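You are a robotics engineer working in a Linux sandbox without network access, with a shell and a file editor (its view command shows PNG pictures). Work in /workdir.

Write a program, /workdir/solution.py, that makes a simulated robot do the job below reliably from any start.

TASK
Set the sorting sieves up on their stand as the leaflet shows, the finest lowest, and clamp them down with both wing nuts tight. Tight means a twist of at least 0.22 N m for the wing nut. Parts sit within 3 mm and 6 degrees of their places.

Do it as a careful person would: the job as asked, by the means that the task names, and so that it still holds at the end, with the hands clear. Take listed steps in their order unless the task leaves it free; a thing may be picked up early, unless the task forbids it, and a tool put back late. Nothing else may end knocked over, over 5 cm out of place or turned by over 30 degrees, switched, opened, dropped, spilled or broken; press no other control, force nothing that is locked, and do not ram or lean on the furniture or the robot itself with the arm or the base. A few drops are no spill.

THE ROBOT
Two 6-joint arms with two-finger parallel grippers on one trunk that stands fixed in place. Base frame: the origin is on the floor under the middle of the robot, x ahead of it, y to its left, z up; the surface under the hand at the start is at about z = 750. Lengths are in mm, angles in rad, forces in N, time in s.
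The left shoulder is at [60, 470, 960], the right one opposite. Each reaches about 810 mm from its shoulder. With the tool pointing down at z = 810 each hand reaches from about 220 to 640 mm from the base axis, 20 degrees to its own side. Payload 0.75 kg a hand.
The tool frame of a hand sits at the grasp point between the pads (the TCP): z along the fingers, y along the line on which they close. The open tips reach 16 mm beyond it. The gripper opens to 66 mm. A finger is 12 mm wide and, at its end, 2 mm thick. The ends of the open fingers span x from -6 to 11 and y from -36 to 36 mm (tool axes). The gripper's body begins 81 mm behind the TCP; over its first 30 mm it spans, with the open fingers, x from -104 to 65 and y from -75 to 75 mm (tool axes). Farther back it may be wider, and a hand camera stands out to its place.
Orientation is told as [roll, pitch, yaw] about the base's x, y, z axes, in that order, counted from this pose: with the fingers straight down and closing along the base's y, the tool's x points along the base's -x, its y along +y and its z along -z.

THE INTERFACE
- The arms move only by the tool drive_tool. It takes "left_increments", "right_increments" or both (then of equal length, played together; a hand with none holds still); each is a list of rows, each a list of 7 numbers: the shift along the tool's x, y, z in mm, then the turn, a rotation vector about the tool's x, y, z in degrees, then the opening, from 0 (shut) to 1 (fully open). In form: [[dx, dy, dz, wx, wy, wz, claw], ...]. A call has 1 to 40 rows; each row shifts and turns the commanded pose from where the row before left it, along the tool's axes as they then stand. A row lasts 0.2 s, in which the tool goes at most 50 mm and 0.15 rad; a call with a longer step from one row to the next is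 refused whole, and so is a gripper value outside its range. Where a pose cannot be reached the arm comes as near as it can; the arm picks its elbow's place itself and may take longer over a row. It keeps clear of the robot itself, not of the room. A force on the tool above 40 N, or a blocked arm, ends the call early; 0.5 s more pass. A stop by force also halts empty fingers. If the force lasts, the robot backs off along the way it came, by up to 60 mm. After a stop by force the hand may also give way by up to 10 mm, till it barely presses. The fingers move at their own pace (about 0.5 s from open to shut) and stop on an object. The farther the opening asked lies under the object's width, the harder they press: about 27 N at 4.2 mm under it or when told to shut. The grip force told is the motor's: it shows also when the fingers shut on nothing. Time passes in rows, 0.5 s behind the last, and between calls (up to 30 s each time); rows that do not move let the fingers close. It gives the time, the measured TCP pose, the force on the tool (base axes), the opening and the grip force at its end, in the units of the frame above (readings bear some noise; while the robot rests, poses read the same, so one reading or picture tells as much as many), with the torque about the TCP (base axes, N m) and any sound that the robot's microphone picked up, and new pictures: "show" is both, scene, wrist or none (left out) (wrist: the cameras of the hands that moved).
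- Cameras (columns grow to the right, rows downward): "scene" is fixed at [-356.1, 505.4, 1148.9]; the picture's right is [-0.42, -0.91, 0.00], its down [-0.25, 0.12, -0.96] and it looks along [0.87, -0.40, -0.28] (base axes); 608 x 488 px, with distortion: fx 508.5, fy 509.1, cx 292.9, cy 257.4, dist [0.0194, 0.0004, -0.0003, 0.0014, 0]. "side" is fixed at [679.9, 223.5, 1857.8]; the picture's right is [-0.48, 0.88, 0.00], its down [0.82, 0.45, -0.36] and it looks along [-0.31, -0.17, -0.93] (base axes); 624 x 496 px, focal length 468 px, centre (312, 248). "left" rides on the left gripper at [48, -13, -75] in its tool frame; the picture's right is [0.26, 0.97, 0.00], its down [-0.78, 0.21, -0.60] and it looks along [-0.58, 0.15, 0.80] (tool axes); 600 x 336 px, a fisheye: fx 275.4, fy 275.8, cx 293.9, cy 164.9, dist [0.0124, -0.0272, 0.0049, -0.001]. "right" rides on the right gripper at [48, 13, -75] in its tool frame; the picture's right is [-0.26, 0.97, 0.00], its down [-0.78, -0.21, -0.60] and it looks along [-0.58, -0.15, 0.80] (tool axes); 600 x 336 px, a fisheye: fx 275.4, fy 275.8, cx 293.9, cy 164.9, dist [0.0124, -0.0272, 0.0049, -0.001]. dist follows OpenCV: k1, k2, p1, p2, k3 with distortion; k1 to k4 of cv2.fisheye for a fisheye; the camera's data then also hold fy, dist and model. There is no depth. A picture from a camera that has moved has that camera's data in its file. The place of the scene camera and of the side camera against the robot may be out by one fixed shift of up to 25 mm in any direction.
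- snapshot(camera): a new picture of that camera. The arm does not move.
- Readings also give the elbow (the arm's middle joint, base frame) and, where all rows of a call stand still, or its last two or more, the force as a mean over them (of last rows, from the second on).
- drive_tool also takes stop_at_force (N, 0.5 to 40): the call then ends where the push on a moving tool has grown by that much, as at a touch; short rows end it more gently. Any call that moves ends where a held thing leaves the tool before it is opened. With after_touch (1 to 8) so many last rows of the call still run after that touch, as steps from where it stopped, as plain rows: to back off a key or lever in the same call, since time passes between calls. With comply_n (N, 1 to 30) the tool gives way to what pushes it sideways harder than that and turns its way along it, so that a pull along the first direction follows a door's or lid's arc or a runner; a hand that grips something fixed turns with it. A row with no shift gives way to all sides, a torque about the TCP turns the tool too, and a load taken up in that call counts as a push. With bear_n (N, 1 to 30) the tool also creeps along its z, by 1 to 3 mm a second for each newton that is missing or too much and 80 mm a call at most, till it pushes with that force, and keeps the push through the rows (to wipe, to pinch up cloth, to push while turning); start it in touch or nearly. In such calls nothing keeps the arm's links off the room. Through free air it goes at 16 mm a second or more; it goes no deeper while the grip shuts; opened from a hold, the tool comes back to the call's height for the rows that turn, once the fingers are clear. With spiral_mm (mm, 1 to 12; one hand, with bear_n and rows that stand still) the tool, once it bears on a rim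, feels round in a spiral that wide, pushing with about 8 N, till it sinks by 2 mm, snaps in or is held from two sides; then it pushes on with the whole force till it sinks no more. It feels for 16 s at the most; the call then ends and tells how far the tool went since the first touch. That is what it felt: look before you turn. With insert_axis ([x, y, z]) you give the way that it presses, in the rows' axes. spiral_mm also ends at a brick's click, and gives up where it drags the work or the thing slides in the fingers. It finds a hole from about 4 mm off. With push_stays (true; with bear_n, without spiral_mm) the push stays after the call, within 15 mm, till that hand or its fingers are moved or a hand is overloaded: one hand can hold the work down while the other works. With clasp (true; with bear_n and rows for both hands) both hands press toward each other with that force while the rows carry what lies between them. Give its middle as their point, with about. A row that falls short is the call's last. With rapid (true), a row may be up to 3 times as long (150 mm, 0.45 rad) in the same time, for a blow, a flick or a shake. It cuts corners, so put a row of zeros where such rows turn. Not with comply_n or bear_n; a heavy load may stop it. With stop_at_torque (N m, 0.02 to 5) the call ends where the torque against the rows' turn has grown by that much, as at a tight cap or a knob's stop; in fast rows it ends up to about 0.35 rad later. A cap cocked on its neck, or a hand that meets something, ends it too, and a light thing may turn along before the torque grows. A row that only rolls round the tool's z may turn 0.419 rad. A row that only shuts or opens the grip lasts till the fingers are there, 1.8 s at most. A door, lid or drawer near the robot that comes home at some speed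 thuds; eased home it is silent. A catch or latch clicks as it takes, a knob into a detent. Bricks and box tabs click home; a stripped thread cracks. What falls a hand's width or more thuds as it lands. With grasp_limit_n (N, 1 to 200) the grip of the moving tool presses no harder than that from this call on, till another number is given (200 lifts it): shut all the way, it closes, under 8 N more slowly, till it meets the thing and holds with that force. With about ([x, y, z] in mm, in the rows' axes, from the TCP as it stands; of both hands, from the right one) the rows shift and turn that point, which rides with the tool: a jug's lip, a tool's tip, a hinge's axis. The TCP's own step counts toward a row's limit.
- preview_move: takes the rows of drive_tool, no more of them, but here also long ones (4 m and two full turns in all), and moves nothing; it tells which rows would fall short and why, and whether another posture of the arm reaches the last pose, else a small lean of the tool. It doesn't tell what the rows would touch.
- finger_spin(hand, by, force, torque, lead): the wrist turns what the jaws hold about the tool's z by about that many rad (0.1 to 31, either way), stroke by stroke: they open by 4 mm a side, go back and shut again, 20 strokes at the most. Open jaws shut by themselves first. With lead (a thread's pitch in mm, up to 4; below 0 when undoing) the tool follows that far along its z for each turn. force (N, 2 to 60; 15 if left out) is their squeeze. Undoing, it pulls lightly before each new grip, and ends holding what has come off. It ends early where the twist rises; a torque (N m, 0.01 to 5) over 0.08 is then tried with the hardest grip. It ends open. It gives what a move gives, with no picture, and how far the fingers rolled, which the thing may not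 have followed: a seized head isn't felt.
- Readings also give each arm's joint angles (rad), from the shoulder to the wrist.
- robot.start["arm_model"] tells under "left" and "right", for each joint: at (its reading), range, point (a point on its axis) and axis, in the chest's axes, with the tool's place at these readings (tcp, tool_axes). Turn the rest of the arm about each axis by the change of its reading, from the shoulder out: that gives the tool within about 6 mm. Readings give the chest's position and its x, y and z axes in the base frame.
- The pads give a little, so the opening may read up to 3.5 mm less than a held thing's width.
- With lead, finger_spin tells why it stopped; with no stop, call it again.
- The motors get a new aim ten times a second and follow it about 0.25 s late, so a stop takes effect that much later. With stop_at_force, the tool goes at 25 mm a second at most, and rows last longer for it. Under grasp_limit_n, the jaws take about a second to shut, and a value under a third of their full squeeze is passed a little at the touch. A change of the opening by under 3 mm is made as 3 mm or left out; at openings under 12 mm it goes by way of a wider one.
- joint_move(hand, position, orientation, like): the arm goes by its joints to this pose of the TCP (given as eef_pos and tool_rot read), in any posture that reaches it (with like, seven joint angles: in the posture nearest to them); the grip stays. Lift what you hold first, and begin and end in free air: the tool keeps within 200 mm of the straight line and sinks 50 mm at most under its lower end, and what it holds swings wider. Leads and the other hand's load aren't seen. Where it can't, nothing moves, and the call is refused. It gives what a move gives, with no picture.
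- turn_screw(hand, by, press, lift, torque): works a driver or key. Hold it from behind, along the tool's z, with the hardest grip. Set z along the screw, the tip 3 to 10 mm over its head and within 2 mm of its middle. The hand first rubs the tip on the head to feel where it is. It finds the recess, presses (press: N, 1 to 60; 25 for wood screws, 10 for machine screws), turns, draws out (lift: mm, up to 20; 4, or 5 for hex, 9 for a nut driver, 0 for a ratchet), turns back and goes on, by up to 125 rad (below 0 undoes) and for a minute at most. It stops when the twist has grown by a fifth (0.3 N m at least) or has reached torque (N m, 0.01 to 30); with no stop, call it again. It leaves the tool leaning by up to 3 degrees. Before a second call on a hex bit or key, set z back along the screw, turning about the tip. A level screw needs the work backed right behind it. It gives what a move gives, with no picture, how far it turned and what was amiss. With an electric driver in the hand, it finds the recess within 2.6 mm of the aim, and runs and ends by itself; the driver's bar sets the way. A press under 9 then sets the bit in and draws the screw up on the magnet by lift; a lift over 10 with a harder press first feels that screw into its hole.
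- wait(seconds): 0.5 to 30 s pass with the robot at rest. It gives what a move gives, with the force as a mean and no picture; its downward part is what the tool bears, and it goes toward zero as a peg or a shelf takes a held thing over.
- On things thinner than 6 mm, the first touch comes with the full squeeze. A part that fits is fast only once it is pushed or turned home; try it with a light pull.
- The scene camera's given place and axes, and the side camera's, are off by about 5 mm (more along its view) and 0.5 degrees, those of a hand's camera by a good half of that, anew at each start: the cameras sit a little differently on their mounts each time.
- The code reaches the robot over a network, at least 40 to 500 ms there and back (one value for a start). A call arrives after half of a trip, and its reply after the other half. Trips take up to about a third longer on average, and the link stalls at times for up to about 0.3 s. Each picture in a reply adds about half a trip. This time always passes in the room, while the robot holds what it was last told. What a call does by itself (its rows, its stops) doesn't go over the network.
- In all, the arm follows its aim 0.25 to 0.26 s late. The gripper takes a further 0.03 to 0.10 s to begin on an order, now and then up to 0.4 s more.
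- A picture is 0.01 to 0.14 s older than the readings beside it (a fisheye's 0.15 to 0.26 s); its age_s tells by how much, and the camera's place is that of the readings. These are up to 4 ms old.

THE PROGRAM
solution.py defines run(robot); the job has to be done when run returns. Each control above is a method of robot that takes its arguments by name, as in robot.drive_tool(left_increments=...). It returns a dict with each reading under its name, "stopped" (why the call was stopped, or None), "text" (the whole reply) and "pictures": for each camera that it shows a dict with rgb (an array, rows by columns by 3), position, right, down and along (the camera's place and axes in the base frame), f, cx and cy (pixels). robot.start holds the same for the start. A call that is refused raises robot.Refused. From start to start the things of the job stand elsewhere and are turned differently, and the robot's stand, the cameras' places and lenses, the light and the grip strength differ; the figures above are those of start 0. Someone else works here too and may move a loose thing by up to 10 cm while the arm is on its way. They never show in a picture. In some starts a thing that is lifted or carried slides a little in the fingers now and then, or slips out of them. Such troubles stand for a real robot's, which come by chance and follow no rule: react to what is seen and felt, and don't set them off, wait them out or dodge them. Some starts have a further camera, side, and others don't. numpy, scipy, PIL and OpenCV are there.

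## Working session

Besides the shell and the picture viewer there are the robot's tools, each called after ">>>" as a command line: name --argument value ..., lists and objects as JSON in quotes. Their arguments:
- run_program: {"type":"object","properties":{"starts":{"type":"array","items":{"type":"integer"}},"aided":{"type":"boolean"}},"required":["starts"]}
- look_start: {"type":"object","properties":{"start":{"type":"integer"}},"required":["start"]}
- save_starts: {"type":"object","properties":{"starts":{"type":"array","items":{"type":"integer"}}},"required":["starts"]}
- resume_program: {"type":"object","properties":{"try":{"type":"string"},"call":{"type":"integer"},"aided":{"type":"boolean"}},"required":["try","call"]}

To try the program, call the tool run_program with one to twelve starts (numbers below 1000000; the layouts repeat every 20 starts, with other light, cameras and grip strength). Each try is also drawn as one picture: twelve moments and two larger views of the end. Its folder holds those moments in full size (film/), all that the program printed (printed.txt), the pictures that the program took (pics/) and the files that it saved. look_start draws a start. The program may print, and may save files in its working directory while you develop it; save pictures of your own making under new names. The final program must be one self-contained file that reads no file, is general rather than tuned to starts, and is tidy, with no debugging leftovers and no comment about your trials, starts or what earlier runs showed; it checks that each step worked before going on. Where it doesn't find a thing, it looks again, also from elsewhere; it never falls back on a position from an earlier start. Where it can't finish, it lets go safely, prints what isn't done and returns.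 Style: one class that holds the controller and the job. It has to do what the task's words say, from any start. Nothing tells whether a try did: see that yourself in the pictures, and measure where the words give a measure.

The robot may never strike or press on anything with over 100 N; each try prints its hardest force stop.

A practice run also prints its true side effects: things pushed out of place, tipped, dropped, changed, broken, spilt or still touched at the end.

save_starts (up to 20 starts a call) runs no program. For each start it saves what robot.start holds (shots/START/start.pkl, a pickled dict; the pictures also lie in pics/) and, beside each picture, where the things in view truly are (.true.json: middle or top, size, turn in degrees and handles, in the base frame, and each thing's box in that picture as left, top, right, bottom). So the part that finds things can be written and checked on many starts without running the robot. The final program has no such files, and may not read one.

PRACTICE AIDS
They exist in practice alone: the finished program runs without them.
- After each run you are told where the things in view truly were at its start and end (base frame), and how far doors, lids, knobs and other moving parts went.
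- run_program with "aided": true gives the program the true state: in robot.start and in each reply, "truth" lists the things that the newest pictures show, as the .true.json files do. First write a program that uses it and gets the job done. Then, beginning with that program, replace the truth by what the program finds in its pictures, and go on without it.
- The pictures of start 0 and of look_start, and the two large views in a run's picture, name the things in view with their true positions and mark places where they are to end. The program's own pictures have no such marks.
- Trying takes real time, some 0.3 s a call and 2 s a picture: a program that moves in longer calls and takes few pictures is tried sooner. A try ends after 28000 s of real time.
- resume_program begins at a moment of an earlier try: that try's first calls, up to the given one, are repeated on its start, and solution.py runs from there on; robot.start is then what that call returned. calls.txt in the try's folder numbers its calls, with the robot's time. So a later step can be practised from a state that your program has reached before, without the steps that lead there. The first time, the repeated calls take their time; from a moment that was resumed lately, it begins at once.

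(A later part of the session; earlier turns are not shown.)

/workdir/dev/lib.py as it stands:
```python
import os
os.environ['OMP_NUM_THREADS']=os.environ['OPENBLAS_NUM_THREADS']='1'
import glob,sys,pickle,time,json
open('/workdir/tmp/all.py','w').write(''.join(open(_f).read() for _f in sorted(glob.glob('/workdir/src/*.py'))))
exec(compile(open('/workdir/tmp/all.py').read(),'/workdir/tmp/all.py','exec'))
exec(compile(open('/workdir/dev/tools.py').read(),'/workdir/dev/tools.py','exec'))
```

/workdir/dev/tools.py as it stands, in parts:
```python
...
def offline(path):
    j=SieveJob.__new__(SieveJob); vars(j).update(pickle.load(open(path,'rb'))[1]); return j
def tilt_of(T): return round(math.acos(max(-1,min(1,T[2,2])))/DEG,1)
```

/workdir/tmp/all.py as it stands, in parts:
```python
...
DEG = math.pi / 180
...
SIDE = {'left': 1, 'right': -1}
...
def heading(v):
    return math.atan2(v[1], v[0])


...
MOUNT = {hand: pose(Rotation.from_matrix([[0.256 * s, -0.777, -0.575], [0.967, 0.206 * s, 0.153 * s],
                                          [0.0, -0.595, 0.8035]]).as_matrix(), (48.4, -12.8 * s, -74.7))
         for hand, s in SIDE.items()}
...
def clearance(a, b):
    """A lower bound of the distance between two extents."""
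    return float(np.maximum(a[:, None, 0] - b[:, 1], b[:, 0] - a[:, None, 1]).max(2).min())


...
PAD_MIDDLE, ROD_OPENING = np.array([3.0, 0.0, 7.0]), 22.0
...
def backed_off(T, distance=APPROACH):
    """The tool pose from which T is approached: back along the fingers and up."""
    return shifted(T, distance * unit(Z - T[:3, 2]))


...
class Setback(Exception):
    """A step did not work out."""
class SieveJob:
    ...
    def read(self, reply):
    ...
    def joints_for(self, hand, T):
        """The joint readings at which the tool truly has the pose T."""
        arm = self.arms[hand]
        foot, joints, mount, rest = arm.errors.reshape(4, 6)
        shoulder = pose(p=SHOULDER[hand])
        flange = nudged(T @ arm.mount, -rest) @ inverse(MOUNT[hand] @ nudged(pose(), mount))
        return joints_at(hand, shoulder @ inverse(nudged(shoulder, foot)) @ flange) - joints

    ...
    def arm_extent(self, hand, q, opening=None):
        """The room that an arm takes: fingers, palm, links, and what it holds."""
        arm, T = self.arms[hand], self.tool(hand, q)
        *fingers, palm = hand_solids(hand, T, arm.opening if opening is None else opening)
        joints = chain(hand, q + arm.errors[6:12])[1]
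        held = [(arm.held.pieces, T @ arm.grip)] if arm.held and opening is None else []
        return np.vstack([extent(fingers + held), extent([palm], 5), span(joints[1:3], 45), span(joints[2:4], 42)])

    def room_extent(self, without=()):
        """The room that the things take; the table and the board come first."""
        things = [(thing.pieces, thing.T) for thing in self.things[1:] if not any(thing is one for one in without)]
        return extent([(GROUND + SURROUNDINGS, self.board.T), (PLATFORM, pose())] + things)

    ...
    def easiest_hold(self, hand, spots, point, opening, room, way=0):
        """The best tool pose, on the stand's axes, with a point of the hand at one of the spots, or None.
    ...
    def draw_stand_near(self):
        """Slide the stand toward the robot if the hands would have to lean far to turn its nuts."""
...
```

```bash
cd /workdir; grep -n "STEP\|Setback\|STOCK" runs/034_start54/printed.txt | cut -c1-170; n=$(grep -n "c861" runs/034_start54/printed.txt | head -1 | cut -d: -f1); sed -n "$((n-12)),$((n+18))p" runs/034_start54/printed.txt | cut -c1-220
```

```text
2:STEP first_survey [] t0
4:STOCK #1-10 c26 t52 0.85/298 0.91/226 0.78/546 0.79/542 0.75/591 0.77/595 0.77/208 0.79/177 0.80/591 0.78/592 board [527.2  29. ] [([525, 30, 754], -90, 0, [750, 759])]
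14:STEP install ['catch pan'] t52
108:Setback: the catch pan does not go into its place.
112:STOCK #38-47 c134 t262 0.90/121 0.94/110 0.84/521 0.84/521 0.82/556 0.81/552 0.86/318 0.89/240 0.80/454 0.81/452 board [527.2  29. ] [([525, 30, 754], -90, 0, [750, 7
148:STEP install ['fine sieve'] t319
176:STEP install ['medium sieve'] t373
204:STEP install ['coarse sieve'] t421
232:STEP install ['sieve lid'] t461
269:STEP install ['clamp yoke'] t511
310:STEP survey [] t604
311:STOCK #119-128 c340 t654 0.82/392 0.82/369 0.80/791 0.81/798 0.81/604 0.78/756 0.91/270 0.89/311 0.79/966 0.80/960 board [527.2  29. ] [([525, 30, 754], -90, 0, [750,
315:STEP install ['wing nut'] t654
403:STEP survey [] t831
404:STOCK #156-165 c449 t883 0.93/202 0.96/145 0.80/812 0.77/811 0.69/732 0.79/732 0.85/373 0.94/208 0.79/786 0.78/841 board [527.2  29. ] [([525, 30, 754], -90, 0, [750,
409:STEP install ['wing nut'] t883
424:Setback: the right hand has no hold of the wing nut.
426:STOCK #170-179 c486 t981 0.92/149 0.96/133 0.80/817 0.78/816 0.81/749 0.78/743 0.82/449 0.85/299 0.80/723 0.79/735 board [527.2  29. ] [([525, 30, 754], -90, 0, [750,
495:STEP draw_stand_near [] t1135
522:STEP screw ['wing nut', False] t1195
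630:STEP screw ['wing nut', True] t1457
778:STEP screw ['wing nut', True] t1784
784:Setback: the stand is no longer where it was.
785:STOCK #244-253 c881 t1847 0.33/129 0.46/113 0.57/756 0.66/801 0.65/869 0.65/853 0.63/579 0.61/476 0.65/775 0.65/767 board [527.2  29. ] [([510, 28, 754], -90, 0, [750
794:Setback: the stand is no longer where it was.
795:STOCK #255-264 c903 t1920 0.45/130 0.54/126 0.59/519 0.60/482 0.64/891 0.64/881 0.67/763 0.68/700 0.66/779 0.64/723 board [527.2  29. ] [([510, 28, 754], -90, 0, [750
804:Setback: the stand is no longer where it was.
805:STOCK #266-275 c925 t1991 0.50/136 0.54/130 0.63/545 0.66/525 0.65/871 0.64/857 0.62/805 0.68/776 0.66/735 0.65/700 board [527.2  29. ] [([510, 28, 754], -90, 0, [750
814:Setback: the stand is no longer where it was.
815:STOCK #277-286 c947 t2061 0.44/127 0.47/118 0.64/752 0.66/762 0.65/860 0.64/854 0.64/593 0.61/482 0.65/771 0.67/765 board [527.2  29. ] [([510, 28, 754], -90, 0, [750
824:Setback: the stand is no longer where it was.
825:STOCK #288-297 c969 t2133 0.42/128 0.55/122 0.58/500 0.58/465 0.64/892 0.64/877 0.67/710 0.67/648 0.66/792 0.65/766 board [527.2  29. ] [([510, 28, 754], -90, 0, [750
834:Setback: the stand is no longer where it was.
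  roll 0.34 0.34 M 0.46 w 19.1 g 9.4 [ 1.4 -1.3 14.7]  [-16]
  roll 0.44 0.43 M 0.62 w 19.4 g 9.8 [ 1.5 -1.5 14.9]  [-20]
  roll 0.47 0.47 M 0.57 w 19.4 g 10.3 [ 1.3 -1.6 15.1]  [-22]
  fingers (27.5,) 27.3 0.2
  roll 0.08 0.09 M -0.09 w 27.3 g 0.0 [ 1.6 -0.9 13.8]  [-23]
  pins 34 [-1.4  1.8 28.7] [-2.  0. -4.]
   look#242 c855 t1784 left see_wings 0.63/433 [-0.1  0.7  0.3 -0.4 -0.1 -0.7]
  WINGS pushed 97 went 95 total 6.22 0.83/114 yaw 157 [([469, 87, 913], -23, 0, [904, 922])] off [-0.1 -0.2] dq [0.   0.01]
CHECKPOINT 855 855
STEP screw ['wing nut', True] t1784
  fingers (0,) 0.0 24.7
TURN -1 right lean 18.0 q2 0.87
   look#243 c861 t1799 right attend_to 0.49/373 [ 0. -0.  0. -0.  0.  0.]
  at ['screw', 'attend_to', 'check_stand'] c861 t1799
CHECKPOINT 861_fail 861
Setback: the stand is no longer where it was.
STOCK #244-253 c881 t1847 0.33/129 0.46/113 0.57/756 0.66/801 0.65/869 0.65/853 0.63/579 0.61/476 0.65/775 0.65/767 board [527.2  29. ] [([510, 28, 754], -90, 0, [750, 759])]
    stand [474.   30.5 759. ] 0.0 0.75/4634 [([470, 29, 838], -89, 0, [759, 917])]
    wing nut [472.6  88.3 903.6] 0.0 0.82/634 [([469, 87, 913], -23, 0, [904, 922])]
    wing nut [475.4 -27.5 904. ] 0.0 0.77/588 [([471, -29, 913], -123, 0, [904, 923])]
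    spots [array([403., 331.]), array([ 403., -269.]), array([403., 175.]), array([403., 305.])] [([469, 87, 913], -23, 0, [904, 922]), ([471, -29, 913], -123, 0, [904, 923])]
TURN -1 right lean 18.0 q2 0.87
   look#254 c883 t1870 right attend_to 0.51/394 [-0.2 -0.5  0.  -2.7  0.9 -0.7]
  at ['screw', 'attend_to', 'check_stand'] c883 t1870
CHECKPOINT 883_fail 883
Setback: the stand is no longer where it was.
STOCK #255-264 c903 t1920 0.45/130 0.54/126 0.59/519 0.60/482 0.64/891 0.64/881 0.67/763 0.68/700 0.66/779 0.64/723 board [527.2  29. ] [([510, 28, 754], -90, 0, [750, 759])]
    stand [474.   30.5 759. ] 0.0 0.74/4521 [([470, 29, 838], -89, 0, [759, 917])]
    wing nut [472.6  88.3 903.6] 0.0 0.82/593 [([469, 87, 913], -23, 0, [904, 922])]
    wing nut [475.4 -27.5 904. ] 0.0 0.78/565 [([471, -29, 913], -123, 0, [904, 923])]
    spots [array([ 403., -273.]), array([403., 333.]), array([359., 523.]), array([ 403., -247.])] [([469, 87, 913], -23, 0, [904, 922]), ([471, -29, 913], -123, 0, [904, 923])]
```

```bash
cd /workdir; n=$(grep -n "STEP draw_stand" runs/034_start57/printed.txt | head -1 | cut -d: -f1); sed -n "$((n-5)),$((n+32))p" runs/034_start57/printed.txt | cut -c1-260;  echo; n=$(grep -n "STEP draw_stand" runs/034_start67/printed.txt | head -1 | cut -d: -f1); sed -n "$((n-5)),$((n+22))p" runs/034_start67/printed.txt | cut -c1-260
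```

```text
   look#148 c389 t928 left accept 0.73/706 [ 0.1  0.1 -0.3  0.9  0.1 -0.4]
   look#149 c390 t928 right accept 0.93/102 [ 0.3  0.1  0.5  2.2 -1.2 -0.2]
  refit accept [ 0.7  0.1 -0.1 -0.3 14.9 49.1] 0.82/234 [477.7  -6.5 909.6] 0.9 [([474, -5, 919], -37, 0, [910, 928])]
ACCEPT wing nut [ 0.5  -0.52 -0.  ] [([474, -5, 919], -37, 0, [910, 928])]
CHECKPOINT 390 390
STEP draw_stand_near [] t928
  at ['draw_stand_near', 'slide_stand', 'reach_for', 'travel', 'follow', 'follow', 'play', 'play'] c395 t950
CHECKPOINT 395_fail 395
Setback: the left arm was stopped: stopped in row 3 (left hand): the held thing left the tool; the commanded pose is now the measured one.
STOCK #150-159 c415 t1007 0.87/157 0.99/113 0.78/837 0.79/763 0.76/894 0.80/805 0.81/339 0.81/360 0.77/737 0.82/632 board [428.1 -71.6] [([425, -70, 754], -90, 0, [750, 759])]
    stand [467.6 -63.8 759. ] 0.0 0.76/4225 [([464, -62, 838], -100, 0, [759, 917])]
    wing nut [ 458.5 -121.4  909.8] 1.6 0.83/489 [([455, -120, 919], -66, 0, [910, 928])]
    wing nut [477.7  -6.5 909.6] 0.9 0.81/423 [([474, -5, 919], -37, 0, [910, 928])]
    spots [array([260., 424.]), array([256., -80.]), array([256.,  60.]), array([ 346., -502.])] [([455, -120, 919], -66, 0, [910, 928]), ([474, -5, 919], -37, 0, [910, 928])]
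  at ['draw_stand_near', 'slide_stand', 'reach_for', 'travel', 'follow', 'follow', 'play', 'play'] c418 t1027
CHECKPOINT 418_fail 418
Setback: the left arm was stopped: stopped in row 28 (left hand): the force on the tool passed its limit at 55 N (the readings are from after the stop); the commanded pose is now the measured one.
  fingers (43.2,) 43.1 0.1
STOCK #160-169 c441 t1085 0.74/393 0.83/264 0.73/831 0.76/775 0.76/742 0.78/815 0.88/295 0.91/253 0.77/958 0.79/914 board [428.1 -71.6] [([425, -70, 754], -90, 0, [750, 759])]
    stand [467.6 -63.8 759. ] 0.0 0.74/4800 [([465, -63, 838], -100, 0, [759, 917])]
    wing nut [ 458.5 -121.4  909.8] 1.6 0.80/628 [([455, -121, 919], -62, 0, [910, 928])]
    wing nut [477.7  -6.5 909.6] 0.9 0.78/576 [([475, -6, 919], -35, 0, [910, 928])]
    spots [array([ 622., -426.]), array([ 348., -502.]), array([ 262., -400.]), array([ 260., -542.])] [([455, -121, 919], -62, 0, [910, 928]), ([475, -6, 919], -35, 0, [910, 928])]
   look#170 c443 t1104 left reach_for 0.64/494 [-1.6  0.6 -0.2 -0.5 -3.4  2.4]
  fingers (22.0,) 22.0 0.0
  fingers (0,) 5.7 32.6
  at ['draw_stand_near', 'slide_stand', 'reach_for', 'travel', 'follow', 'follow', 'play', 'play'] c449 t1119
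CHECKPOINT 449_fail 449
Setback: the right arm was stopped: stopped in row 25 (right hand): the force on the tool passed its limit at 47 N (the readings are from after the stop); the commanded pose is now the measured one.
  fingers (15.7,) 15.8 0.2
  fingers (43.1,) 42.9 0.0
   SOUND c455 heard: thud
STOCK #171-180 c475 t1186 0.81/154 0.99/113 0.74/838 0.75/760 0.75/882 0.78/806 0.77/341 0.79/374 0.76/742 0.80/642 board [428.1 -71.6] [([425, -70, 754], -90, 0, [750, 759])]
    stand [467.6 -63.8 759. ] 0.0 0.72/4248 [([466, -63, 838], -100, 0, [759, 917])]
    wing nut [ 458.5 -121.4  909.8] 1.6 0.79/491 [([456, -121, 919], -62, 0, [910, 928])]
    wing nut [477.7  -6.5 909.6] 0.9 0.38/431 [([456, -121, 919], -62, 0, [910, 928])]
    spots [array([394., -16.]), array([258., -80.]), array([256.,  58.]), array([ 348., -502.])] [([456, -121, 919], -62, 0, [910, 928]), ([393, -11, 766], 9, 123, [754, 777])]
   look#181 c477 t1206 left reach_for 0.64/493 [-1.7  0.2 -0.2 -0.8 -2.8  1.8]

   look#137 c364 t690 left accept 0.76/599 [ 0.1 -0.   0.   0.1  0.1  0.3]
   look#138 c365 t690 right accept 0.85/138 [ 0.3 -0.1  0.2  0.  -0.6 -0.2]
  refit accept [  1.1  -0.2  -0.   -6.1  16.6 -16.1] 0.83/231 [529.1 -11.9 909.7] 1.0 [([525, -12, 919], 132, 0, [910, 928])]
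ACCEPT wing nut [ 0.72 -0.05 -0.  ] [([525, -12, 919], 132, 0, [910, 928])]
CHECKPOINT 365 365
STEP draw_stand_near [] t690
   look#139 c369 t707 left reach_for 0.61/283 [-1.5  0.1  0.6 -0.6 -0.9 -0.5]
  fingers (22.0,) 24.0 6.2
  at ['draw_stand_near', 'slide_stand', 'reach_for', 'glide', 'follow', 'follow', 'play', 'play'] c373 t713
CHECKPOINT 373_fail 373
Setback: the left arm was stopped: stopped in row 5 (left hand): the force on the tool passed its limit at 40 N (the readings are from after the stop); the commanded pose is now the measured one.
  fingers (32.8,) 33.0 0.5
STOCK #140-149 c396 t766 0.92/199 0.93/155 0.76/808 0.73/800 0.78/752 0.76/741 0.93/216 0.96/175 0.74/806 0.76/849 board [477.8 -69.7] [([475, -70, 754], -90, 0, [750, 759])]
    stand [528.1 -69.7 759. ] 0.0 0.74/4010 [([526, -71, 838], -90, 0, [759, 917])]
    wing nut [ 529.2 -128.1  909.5] 0.8 0.73/352 [([525, -129, 919], 128, 0, [910, 928])]
    wing nut [529.1 -11.9 909.7] 1.0 0.65/395 [([526, -13, 919], 114, 0, [910, 928])]
    spots [array([ 414., -496.]), array([308., -74.]), array([304., 440.]), array([ 306., -384.])] [([525, -129, 919], 128, 0, [910, 928]), ([526, -13, 919], 114, 0, [910, 928])]
  at ['draw_stand_near', 'slide_stand', 'reach_for', 'travel', 'follow', 'follow', 'play', 'play'] c399 t787
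CHECKPOINT 399_fail 399
Setback: the left arm was stopped: stopped in row 27 (left hand): the force on the tool passed its limit at 41 N (the readings are from after the stop); the commanded pose is now the measured one.
  fingers (46.2,) 46.2 0.1
   SOUND c402 heard: thud
STOCK #150-159 c422 t839 0.90/141 0.94/126 0.76/811 0.76/798 0.80/789 0.78/746 0.82/332 0.84/284 0.74/702 0.78/714 board [477.8 -69.7] [([476, -71, 754], -90, 0, [750, 759])]
    stand [528.1 -69.7 759. ] 0.0 0.75/4020 [([526, -71, 838], -90, 0, [759, 917])]
    wing nut [ 529.2 -128.1  909.5] 0.8 0.34/435 [([526, -13, 919], 113, 0, [910, 928])]
    wing nut [529.1 -11.9 909.7] 1.0 0.61/435 [([526, -13, 919], 113, 0, [910, 928])]
    spots [array([308., 428.]), array([306., -76.]), array([ 306., -388.]), array([306.,   0.])] [([608, -113, 759], 177, 180, [750, 769]), ([526, -13, 919], 113, 0, [910, 928])]
  STAND track_stand [52.  -3.5] -1.6 [([528, -71, 839], -90, 1), ([476, -71, 754], -90, 0)] [array([-7., 14., 36.]), array([2., 2., 1.])]
```

```bash
cd /workdir; sed -n '364,376p' runs/034_start67/calls.txt | cut -c1-260; sed -n '390,397p' runs/034_start57/calls.txt | cut -c1-260; ls runs/034_start67/film runs/034_start67/*.pkl; cat dev/multi.py | head -30; grep -n "def offline" -A14 dev/*.py | cut -c1-200 | head -30
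```

```text
364 689.9 s snapshot
365 690.4 s snapshot
366 696.1 s drive_tool
367 704.9 s drive_tool
368 707.4 s drive_tool
369 707.6 s snapshot
370 709.6 s drive_tool
371 711.2 s drive_tool
372 712.2 s joint_move
373 713.1 s joint_move
374 714.2 s drive_tool
375 715.3 s drive_tool
376 717.0 s drive_tool
390 930.3 s snapshot
391 936.0 s drive_tool
392 945.1 s drive_tool
393 947.1 s drive_tool
394 948.3 s joint_move
395 949.6 s joint_move
396 957.7 s drive_tool
397 963.5 s drive_tool
runs/034_start67/ck_0.pkl
runs/034_start67/ck_106.pkl
runs/034_start67/ck_132.pkl
runs/034_start67/ck_158.pkl
runs/034_start67/ck_201.pkl
runs/034_start67/ck_221.pkl
runs/034_start67/ck_26.pkl
runs/034_start67/ck_291.pkl
runs/034_start67/ck_311.pkl
runs/034_start67/ck_365.pkl
runs/034_start67/ck_373_fail.pkl
runs/034_start67/ck_399_fail.pkl
runs/034_start67/ck_427_fail.pkl
runs/034_start67/ck_456_fail.pkl
runs/034_start67/ck_485_fail.pkl
runs/034_start67/ck_510_fail.pkl
runs/034_start67/ck_53.pkl
runs/034_start67/ck_80.pkl
runs/034_start67/follow.pkl

runs/034_start67/film:
00_0s.png
01_43s.png
02_96s.png
03_138s.png
04_201s.png
05_249s.png
06_353s.png
07_456s.png
08_643s.png
09_886s.png
10_983s.png
11_1105s.png
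# multi.py RUN "[(start,idx),..]" cols scale [radius] [raw] : crop about the viewing hand's nearest loose thing
exec(open('/workdir/dev/lib.py').read())
ims=[]; sc=float(sys.argv[4])
for s,i in eval(sys.argv[2]):
    d=load(f'{sys.argv[1]}_start{s}',i); v=d['view']; crop=None
    if len(sys.argv)>5 and sys.argv[5]!='raw':
        t=min(d['things'][2:],key=lambda t:norm(t.T[:3,3]-d['tools'][v.hand][:3,3])); crop=(carry(t.T,[0,0,8]),int(sys.argv[5]))
    im=overlay(v,[] if 'raw' in sys.argv else [t for t in d['things'] if t.kind!='spot'],d['things'],sc,crop); cv2.putText(im,f"{s} {i} {v.hand} {d['tag']}",(5,15),0,0.5,(0,255,255),1); ims.append(im)
mont(ims,int(sys.argv[3]),'/workdir/tmp/m.png')
dev/tools.py:49:def offline(path):
dev/tools.py-50-    j=SieveJob.__new__(SieveJob); vars(j).update(pickle.load(open(path,'rb'))[1]); return j
dev/tools.py-51-def tilt_of(T): return round(math.acos(max(-1,min(1,T[2,2])))/DEG,1)
```

```bash
cd /workdir; python3 dev/multi.py 034 "[(67,137),(67,138),(67,139),(57,148),(57,170),(57,181)]" 2 1 >/dev/null 2>&1; echo ok
```

```text
ok
```

View /workdir/tmp/m.png

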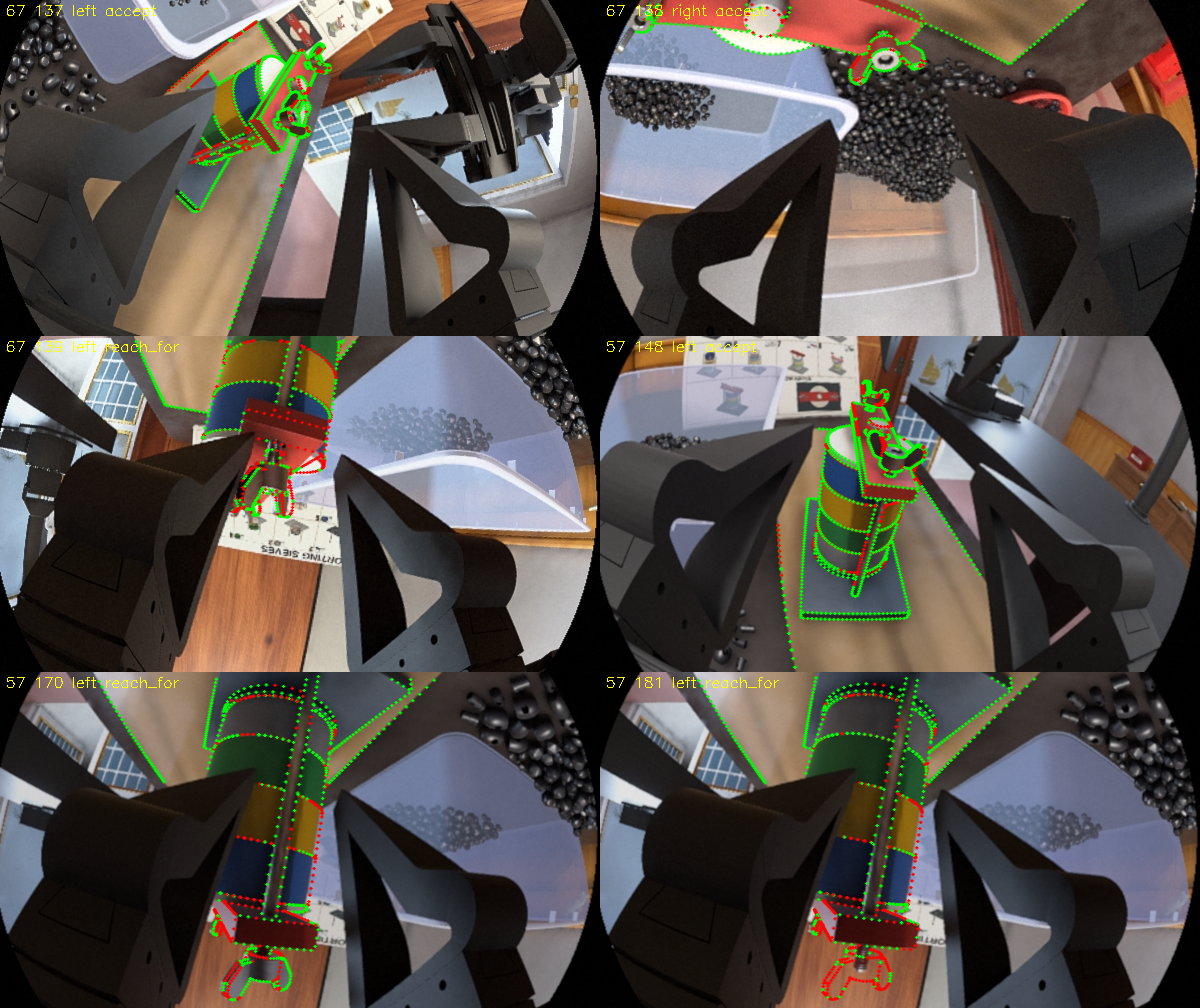

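```bash
cd /workdir; cat dev/tools.py | cut -c1-250; cat src/c_models.py; grep -n "def clearance" -B32 -A8 src/b_solids.py
```

```text
import pickle, time, sys, copy, json, glob, traceback
sys.path.insert(0,'/workdir/dev')
from mont import mont
np.set_printoptions(precision=2, suppress=True, linewidth=200)
cv2.setNumThreads(1)
MM=np.array([1,1,1,1e3,1e3,1e3])
def overlay(view, shown, things, s=2, crop=None):
    im=cv2.resize(np.ascontiguousarray(np.clip(view.rgb,0,255).astype(np.uint8)[:,:,::-1]),None,fx=s,fy=s,interpolation=cv2.INTER_CUBIC)
    for e in all_edges([(view,t) for t in shown],things):
        off,tr=nearest_edge(scan(e,4),1.2)
        for (u,v),o,t in zip(e.pixels,off,tr):
            cv2.circle(im,(int(((u+.5)*s-.5)*16),int(((v+.5)*s-.5)*16)),16,(0,255,0) if abs(o)<1.2 and t>.2 else (0,0,255),-1,cv2.LINE_AA,4)
    if crop is not None:
        p,r=crop; u,v=project(view,np.asarray(p,float)); im=cv2.getRectSubPix(im,(int(2*r*s),int(2*r*s)),(float(u*s),float(v*s)))
    return im
def from_truth(t):
    n=t['name']; c=np.array(t['centre']); low=t['foot_top_z'][0]; yaw=t['yaw']*DEG
    paints={'catch pan':'grey','fine sieve':'green','medium sieve':'yellow','coarse sieve':'blue'}
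    if n in paints: p,a=sieve(paints[n]),0
    elif n=='sieve lid': p,a=LID,0
    elif n=='clamp yoke': p,a=YOKE,yaw+90*DEG
    elif n=='wing nut': p,a=NUT,yaw
    elif n=='sieve board': p,a,low=BOARD,yaw+90*DEG,759
    elif n=='sieve stand': p,a=STAND,yaw+90*DEG
    else: return None
    return Record(name=n,pieces=p,T=pose(turn(a*Z),(c[0],c[1],low)),truth=t)
def truth_at(i):
    out=[]
    for f in glob.glob(f'/workdir/shots/{i%20}/pics/*.true.json'):
        for t in json.load(open(f))['things']:
            t=dict(t); t.pop('box',None)
            if t not in out: out.append(t)
    return out
def true_things(i):
    T=[x for x in map(from_truth,truth_at(i)) if x]
    return sorted(T,key=lambda t:{'sieve board':0,'sieve stand':1}.get(t.name,2))
def load(run,i):
    d=pickle.load(open(glob.glob(f'/workdir/runs/{run}*')[0]+f'/v/{i:03d}.pkl','rb')); d['view'].rgb=d['view'].rgb.astype(np.float32); return d
def elevation(v,p,half=(46,-12,48),s=6):
    """picture resampled on the upright plane through p facing the eye"""
    u=unit(np.cross(Z,v.T[:3,3]-p)); a=np.arange(-half[0],half[0],1/s); b=np.arange(half[2],half[1],-1/s)
    P=p+a[None,:,None]*u+b[:,None,None]*Z; px=project(v,P).astype(np.float32)
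    return np.ascontiguousarray(np.clip(cv2.remap(v.rgb,px[...,0],px[...,1],cv2.INTER_CUBIC),0,255).astype(np.uint8)[:,:,::-1])
def follows(run):
    L=[]; f=open(glob.glob(f'/workdir/runs/{run}*')[0]+'/follow.pkl','rb')
    while True:
        try: L.append(Record(**pickle.load(f)))
        except EOFError: return L
def offline(path):
    j=SieveJob.__new__(SieveJob); vars(j).update(pickle.load(open(path,'rb'))[1]); return j
def tilt_of(T): return round(math.acos(max(-1,min(1,T[2,2])))/DEG,1)
# ---------------------------------------------------------------- the kit and the hands

TABLE_TOP, TABLE_EDGE, BOARD_TOP = 750.0, 215.0, 759.0
BOARD_HALF = np.array([114.8, 320.0])
STAND_ON_BOARD = np.array([50.0, 0.0, 0.0])
PLATE_HEIGHT, ROD_OFFSET, ROD_HEIGHT, PITCH = 11.5, 58.0, 158.0, 1.0
SIEVE_RADIUS, SIEVE_HEIGHT, FOOT_RADIUS, FOOT_HEIGHT = 38.0, 34.3, 34.0, 6.3
LID_HEIGHT, KNOB_RADIUS, KNOB_TOP = 10.0, 8.0, 30.0
YOKE_HALF, YOKE_HEIGHT = np.array([15.9, 71.9]), 10.0
HUB_RADIUS, HUB_HEIGHT, WING_HALF = 7.2, 10.0, 1.5
NUT_MIDDLE, WING_TIP = np.array([0.0, 0.0, 9.25]), np.array([17.4, 0.0, 13.75])
NUT_ROCKS, NUT_TIPS = 19 * DEG, 34 * DEG  # a lying nut rests on its hub and one wing, or both
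WING = [(6.5, 2.5), (11.5, 3.2), (17.3, 11.5), (17.4, 16.0), (15.0, 18.5), (11.5, 18.5), (6.5, 9.5)]

BOARD = [box((-BOARD_HALF[0], BOARD_HALF[0]), (-BOARD_HALF[1], BOARD_HALF[1]), (-0.9, -0.7), 'wood', 8)]
STAND = [box((-49.9, 49.9), (-79.6, 79.6), (0, PLATE_HEIGHT), 'slate', 4),
         drum(39.6, PLATE_HEIGHT, 17.0, 'steel'), drum(36.0, PLATE_HEIGHT, 17.0, 'steel', hollow=True),
         *(drum(2.95, PLATE_HEIGHT, ROD_HEIGHT - 1.5, 'steel', side * ROD_OFFSET, 8) for side in (-1, 1))]
LID = [drum(SIEVE_RADIUS, FOOT_HEIGHT, LID_HEIGHT, 'white', count=72), drum(FOOT_RADIUS, 0, FOOT_HEIGHT + 1, 'grey'),
       drum(KNOB_RADIUS, LID_HEIGHT, KNOB_TOP, 'white', count=16)]
YOKE = [box((-YOKE_HALF[0], YOKE_HALF[0]), (-YOKE_HALF[1], YOKE_HALF[1]), (0, YOKE_HEIGHT), 'red', 3),
        drum(10.1, 0, YOKE_HEIGHT, 'steel', 0, 24, True),
        *(drum(3.7, 0, YOKE_HEIGHT, 'steel', side * ROD_OFFSET, 12, True) for side in (-1, 1))]
NUT = [drum(HUB_RADIUS, 0, HUB_HEIGHT, 'steel', count=32),
       *(hull([(side * r, y, z) for r, z in WING for y in (-WING_HALF, WING_HALF)], 'steel', 1.3)
         for side in (-1, 1))]


# Round the board: the table, the board's body, and room left to the stock box and the goods
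# behind it and to the leaflet beside it.
GROUND = [box((-900, 900), (-900, 900), (-60, TABLE_TOP - BOARD_TOP), pitch=999),
          box(*np.outer(BOARD_HALF + 1, (-1, 1)), (-9, -3), pitch=999)]
SURROUNDINGS = [hull([(x - z / 7, y, z) for x, y in ((125, -288), (145, 90), (480, 90), (480, -310)) for z in (0, 131)], pitch=999),
                hull([(x, y, z) for x, y in ((-100, -436), (-50, -622), (370, -514), (318, -320)) for z in (0, 256)], pitch=999),
                hull([(x, y, z) for x, z in ((142, 0), (142, 6), (400, 110), (400, 0)) for y in (60, 600)], pitch=999),
                box((70, 400), (340, 600), (0, 60), pitch=999)]
PLATFORM = [box((-300, 205), (-700, 700), (700, 835), pitch=999)]


def sieve(paint):
    return [drum(SIEVE_RADIUS, FOOT_HEIGHT, SIEVE_HEIGHT, paint, count=72), drum(FOOT_RADIUS, 0, FOOT_HEIGHT + 1, paint)]


def kit():
    """The parts in the order in which they go on, as the leaflet shows it.

    height is that of the seat over the stand's foot, mouth how far over the seat the part is first
    guided, and slack how far over the seat it may be let go."""
    rows = [('catch pan', 'sieve', sieve('grey'), 12.4, 4.6, 2.5), ('fine sieve', 'sieve', sieve('green'), 40.4, 6.3, 3.0),
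            ('medium sieve', 'sieve', sieve('yellow'), 68.4, 6.3, 3.0), ('coarse sieve', 'sieve', sieve('blue'), 96.4, 6.3, 3.0),
            ('sieve lid', 'lid', LID, 124.4, 6.3, 3.0), ('clamp yoke', 'yoke', YOKE, 134.5, 23.5, 8.0)]
    rows += [('wing nut', 'nut', NUT, 150.75, 7.25, 3.0)] * 2
    return [Record(T=None, **dict(zip(('name', 'kind', 'pieces', 'height', 'mouth', 'slack'), row))) for row in rows]


def finger(side):
    """One finger of the shut hand as three pieces, the tip first."""
    sections = [(16, -1, 8.84, 0, 2), (-37, -20, 19.2, 5.1, 25.1), (-44, -24, 25, 6, 28),
                (-55, -24, 26, 7, 28), (-61, -18, 19, 7, 29), (-82, -18, 21, 7, 29)]
    corners = [[(x, side * y, z) for x in (x0, x1) for y in (y0, y1)] for z, x0, x1, y0, y1 in sections]
    return [hull(np.vstack(corners[a:b]), 'black', pitch) for a, b, pitch in ((0, 2, 1.5), (1, 5, 9), (4, 6, 9))]


FINGERS = {side: finger(side) for side in (-1, 1)}
FINGERTIP = np.array([3.9, 0.0, 16.0])
PALM = {hand: [hull([(x, y, z) for z in (-108, -81) for side in (-1, 1)
                     for x, y in ((-33, side * 25), (37, side * 25), (-20, side * 75), (24, side * 75))], pitch=10),
               box((30, 66), (-13 * SIDE[hand] - 14, -13 * SIDE[hand] + 14), (-100, -70), pitch=10),
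               box((-106, -52), (-24, 24), (-152, -104), pitch=10),
               box((-60, 32), (-32, 32), (-225, -108), pitch=10)] for hand in HANDS}


def hand_solids(hand, T, opening):
    """The hand as (pieces, pose) pairs: both fingers, then the palm."""
    return [(FINGERS[side], T @ pose(p=side * opening / 2 * Y)) for side in (-1, 1)] + [(PALM[hand], T)]


81-def hides(piece, T, eye, points, grown=0.0):
82-    """Which points the piece, at T and grown by so much, hides from the eye."""
83-    back = inverse(T)
84-    start = piece.planes[:, :3] @ carry(back, eye) + piece.planes[:, 3] - grown
85-    end = carry(back, points) @ piece.planes[:, :3].T + piece.planes[:, 3] - grown
86-    crossing = start / np.where(np.abs(start - end) < 1e-9, 1e-9, start - end)
87-    enter = np.where(start > 0, np.where(end < 0, crossing, 2.0), 0.0).max(1)
88-    leave = np.where((start <= 0) & (end > 0), crossing, 1.0).min(1)
89-    return enter < leave
90-
91-
92-def half_sphere(step):
93-    rings = [(up, 4 * max(1, round(math.pi / 2 / step * math.cos(up)))) for up in np.arange(0, 1.56, step)]
94-    return np.array([Z] + [math.cos(up) * compass(2 * math.pi * k / count) + math.sin(up) * Z
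95-                           for up, count in rings for k in range(count)])
96-
97-
98-WAYS = half_sphere(7.5 * DEG)
99-
100-
101-def span(points, berth=0.0):
102-    """From where to where the points, with this berth round them, reach along each of WAYS."""
103-    along = points @ WAYS.T
104-    return np.array([[along.min(0) - berth, along.max(0) + berth]], np.float32)
105-
106-
107-def extent(bodies, berth=0.0):
108-    """The spans of all pieces of these (pieces, pose) pairs."""
109-    return np.vstack([span(carry(T, piece.corners), berth)
110-                      for pieces, T in bodies for piece in pieces if not piece.hollow])
111-
112-
113:def clearance(a, b):
114-    """A lower bound of the distance between two extents."""
115-    return float(np.maximum(a[:, None, 0] - b[:, 1], b[:, 0] - a[:, None, 1]).max(2).min())
116-
117-
```

```bash
cd /workdir; cat > tmp/t1.py <<'E'
exec(open('/workdir/dev/lib.py').read())
import re
for s in (54,56,57,61,67,68):
    d=f'/workdir/runs/034_start{s}'
    L=open(d+'/printed.txt').read().split('\n')
    i=[k for k,l in enumerate(L) if l.startswith('STEP draw_stand')][0]; n=L[i-1].split()[1]
    j=offline(f'{d}/ck_{n}.pkl')
    def slide(way):
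        print(s,'stand',j.stand.T[:2,3].round(),'way',way.round())
        for hand,side in SIDE.items():
            h=j.easiest_hold(hand,[np.array([0,side*58,50.])],PAD_MIDDLE,ROD_OPENING,j.room_extent(),way)
            if h is None: print('  none'); continue
            T=j.stand.T@h; out=[]
            for dd in (0,15,30,45):
                q=j.joints_for(hand,backed_off(T,dd)); a=j.arm_extent(hand,q,22); out.append(round(clearance(a,j.room_extent()[2:]),1))
            print('  ',hand,'lean',180-tilt_of(T),'head',round(heading(T[:3,2])/DEG),'clear',out,'q',j.joints_for(hand,T), 'mount off',(j.arms[hand].mount-MOUNT[hand])[:3,3])
        raise Setback('')
    j.slide_stand=slide
    try: j.draw_stand_near()
    except Setback: pass
E
python3 tmp/t1.py; grep -n "class DevJob" -A45 dev/*.py | cut -c1-230 | cut -d- -f3- | head -60
```

```text
54 stand [578.  29.] way [-110.   -0.   -0.]
   left lean 44.0 head -76 clear [8.1, 8.0, 8.2, 9.7] q [-0.47  0.91  1.13 -0.88  0.76  1.38] mount off [ 5.45  0.12 -0.85]
   right lean 40.0 head 30 clear [2.0, 6.1, 8.1, 9.8] q [ 0.74  0.93  1.06 -0.26  0.49  0.42] mount off [-2.29 -0.35  3.37]
56 stand [ 579. -122.] way [-110.   -0.   -0.]
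   left lean 52.0 head -36 clear [3.8, 8.0, 8.6, 12.0] q [-0.87  1.17  0.68  0.5   0.45 -0.55] mount off [-0.36  3.4   0.55]
   right lean 40.0 head 59 clear [4.3, 8.0, 8.1, 9.5] q [ 0.37  0.72  1.48  0.92  0.54 -1.37] mount off [-1.    2.84  1.5 ]
57 stand [468. -64.] way [-70.  -0.  -0.]
   left lean 44.0 head -89 clear [8.1, 8.0, 8.2, 10.5] q [-0.67  0.86  1.23 -0.94  0.72  1.44] mount off [ 0.93 -0.31 -3.89]
   right lean 40.0 head 81 clear [3.1, 5.7, 7.6, 8.3] q [ 0.51  0.59  1.74  1.12  0.61 -1.67] mount off [-0.7   1.37 -1.98]
61 stand [574.  80.] way [-110.   -0.   -0.]
   left lean 44.0 head -73 clear [8.1, 7.9, 8.2, 10.5] q [-0.39  0.81  1.33 -0.98  0.69  1.59] mount off [1.5  1.67 0.54]
   right lean 40.0 head 34 clear [1.2, 5.4, 8.1, 9.8] q [ 0.83  1.08  0.75 -0.29  0.61  0.4 ] mount off [1.32 0.02 1.46]
67 stand [528. -70.] way [-110.   -0.   -0.]
   left lean 44.0 head -86 clear [8.2, 7.8, 8.3, 10.5] q [-0.63  1.01  0.92 -0.84  0.82  1.29] mount off [ 3.05 -0.51 -7.44]
   right lean 44.0 head 66 clear [0.6, 6.7, 8.2, 10.5] q [ 0.48  0.68  1.6   1.15  0.51 -1.64] mount off [-2.38  0.25  2.33]
68 stand [574. -23.] way [-110.   -0.   -0.]
   left lean 44.0 head -80 clear [8.1, 7.9, 8.2, 10.0] q [-0.56  1.03  0.9  -0.74  0.8   1.32] mount off [-1.65  1.36 -3.34]
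   right lean 48.0 head 67 clear [1.6, 5.4, 8.4, 11.2] q [ 0.5   0.86  1.27  1.09  0.55 -1.49] mount off [ 1.51 -0.59 -0.7 ]
dev/harness.py:48:class DevJob(DevMixin, SieveJob): pass
```

```bash
cd /workdir; ls runs/034_start57/film; python3 -c "
import cv2,glob,numpy as np
f=sorted(glob.glob('runs/034_start57/film/*'))[8:]; ims=[cv2.imread(x) for x in f]; print(ims[0].shape)
cv2.imwrite('tmp/m.png',np.vstack([np.hstack(ims[:2]),np.hstack(ims[2:4])]))"
```

```text
00_0s.png
01_40s.png
02_100s.png
03_156s.png
04_225s.png
05_326s.png
06_464s.png
07_659s.png
08_913s.png
09_1080s.png
10_1273s.png
11_1445s.png
(400, 640, 3)
```

View /workdir/tmp/m.png

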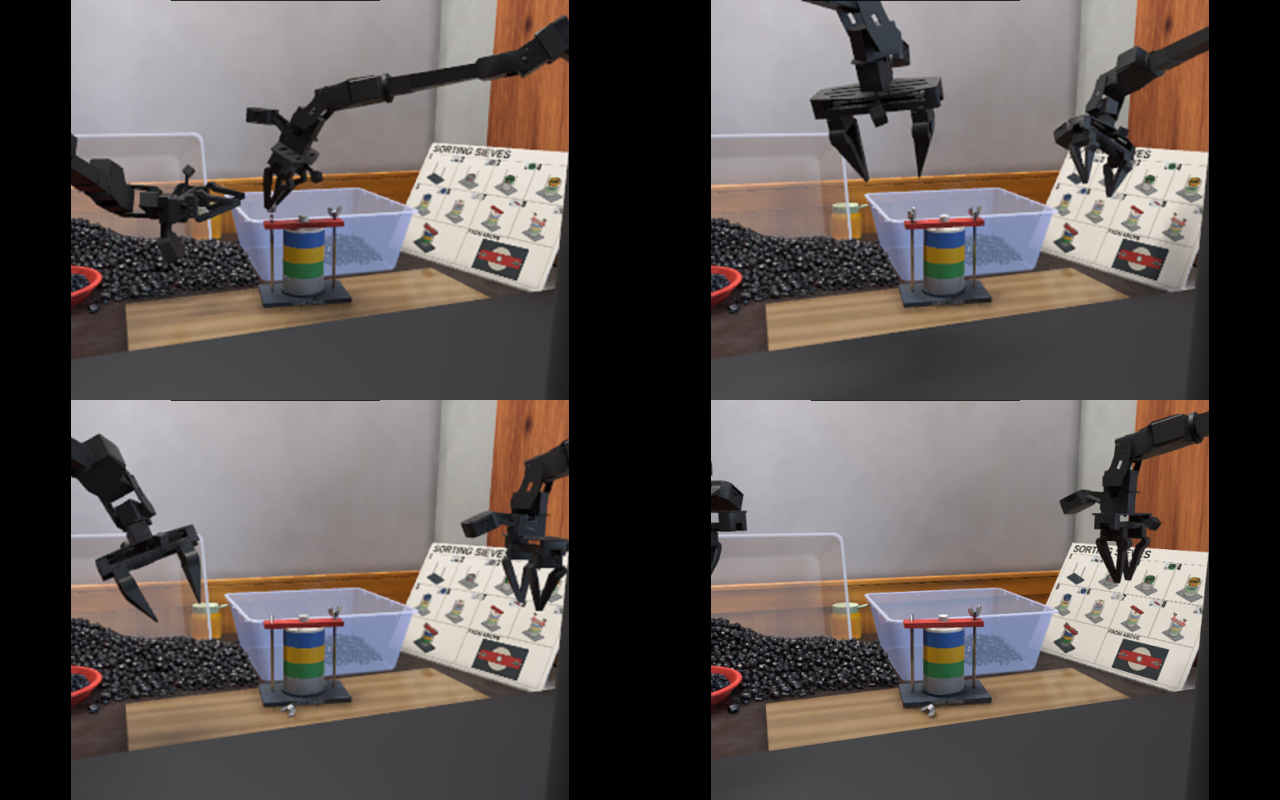

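```bash
cd /workdir; cat dev/harness.py | cut -c1-260
```

```text
class Counted:
    def __init__(s, robot, n=0):
        s._r=robot; s.n=n; s.start=robot.start; s.Refused=robot.Refused; s.truth=robot.start.get('truth'); s.last=robot.start
    def __getattr__(s, k):
        f=getattr(s._r,k)
        def g(**kw):
            s.n+=1; r=f(**kw); s.last=r
            if r.get('truth'): s.truth=r['truth']
            for l in r.get('text','').split('\n'):
                if any(w in l.lower() for w in ('thud','crack','click','sound','heard')): print('   SOUND c%d'%s.n,l[:120])
            return r
        return g
class DevMixin:
    nview=0
    def keep(s, view, tag=''):
        s.nview+=1; import os; os.makedirs('v',exist_ok=True)
        v=Record(**vars(view)); v.rgb=np.clip(view.rgb,0,255).astype(np.uint8)
        pickle.dump(dict(view=v,things=s.things,arms={h:Record(**{k:x for k,x in vars(a).items() if k!='view'}) for h,a in s.arms.items()},truth=s.robot.truth,tools={h:s.tool(h) for h in HANDS},tag=tag,call=s.robot.n),open(f'v/{s.nview:03d}.pkl','wb'))
    def look(s, hand, *a, **k):
        T0=s.camera(hand); v=super().look(hand,*a,**k); s.keep(v,sys._getframe(1).f_code.co_name)
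        print(f'   look#{s.nview} c{s.robot.n} t{s.reply["t"]:.0f} {hand} {sys._getframe(1).f_code.co_name} {v.fit.share:.2f}/{v.fit.count}',(gap(T0,v.T)*MM).round(1))
        return v
    def follow(s, hand, path, *a, **k):
        arm=s.arms[hand]; q0,aim0,t0=arm.q,joints_at(hand,arm.aim),s.reply['t']; r=super().follow(hand,path,*a,**k)
        pickle.dump(dict(hand=hand,q0=q0,aim0=aim0,path=np.array(path),q=arm.q,aim=joints_at(hand,arm.aim),stopped=r,who=sys._getframe(1).f_code.co_name,learn=k.get('learn',True),force=arm.force,moment=arm.moment,t=s.reply['t'],t0=t0,held=arm.held and arm.held
        return r
    def checkpoint(s, name):
        d={k:v for k,v in vars(s).items() if k!='robot'}; pickle.dump((s.robot.n,d),open(f'ck_{name}.pkl','wb')); print('CHECKPOINT',name,s.robot.n)
    def restore(s, path):
        s.robot.n,d=pickle.load(open(path,'rb')); vars(s).update(d)
    def near_true(s,p): return sorted(s.true(p.name),key=lambda t:norm(t[0]-p.T[:3,3]))[:1]
    def refit(s, thing, *a, **k):
        T0=thing.T; f=super().refit(thing,*a,**k); print('  refit',sys._getframe(1).f_code.co_name,(gap(T0,thing.T)*MM).round(1),f'{f.share:.2f}/{f.count}',thing.T[:3,3].round(1),tilt_of(thing.T),s.near_true(thing)); return f
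    def confirm(s, hand, part, doubt):
        T0=part.T; super().confirm(hand,part,doubt); print('  confirm',(gap(T0,part.T)*MM).round(1),'%.2f/%d'%agreement([(s.arms[hand].view,part)],s.things),s.near_true(part))
    def steer(s, hand, grip, T, heights, **k):
        r=super().steer(hand,grip,T,heights,**k); print('  steer',round(heights[-1],1),(gap(T,s.tool(hand)@grip)*MM).round(1),s.arms[hand].force.round()); return r
    def fingers(s, hand, *a, **k):
        super().fingers(hand,*a,**k); print('  fingers',a,s.arms[hand].opening,s.reply[hand+'_grasp_force'])
    def pick(s, part, move):
        print('PICK',part.name,move.hand,'eff %.2f'%move.effort,'lean',180-tilt_of(move.start@move.grasp),180-tilt_of(move.goal@move.grasp),'to',move.goal[:3,3].round(),tilt_of(move.goal)); super().pick(part,move); print('  picked',s.near_true(part))
    def find_nut(s, nut, *a):
        f=super().find_nut(nut,*a); print('  NUT %.2f/%d'%agreement([(v,nut) for v in a[1]],s.things),carry(nut.T,NUT_MIDDLE).round(1),round(heading(nut.T[:3,0])/DEG),nut.T[2,:3],s.near_true(nut)); return f
    def true(s, name):
        return [([round(c) for c in t['centre']],round(t['yaw']),t['tilt'],[round(c) for c in t['foot_top_z']]) for t in s.robot.truth or [] if name in t['name']]
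    def tell(s, hand, tag=''):
        a=s.arms[hand]; print(tag,f't{s.reply["t"]:.0f}','tip',carry(s.tool(hand),FINGERTIP),'F',a.force.round(1),'M',a.moment,'w',a.opening,s.reply[hand+'_grasp_force'],'e',((a.q-joints_at(hand,a.aim))*1e3).round(),s.reply['stopped'] or '')
class DevJob(DevMixin, SieveJob): pass
```

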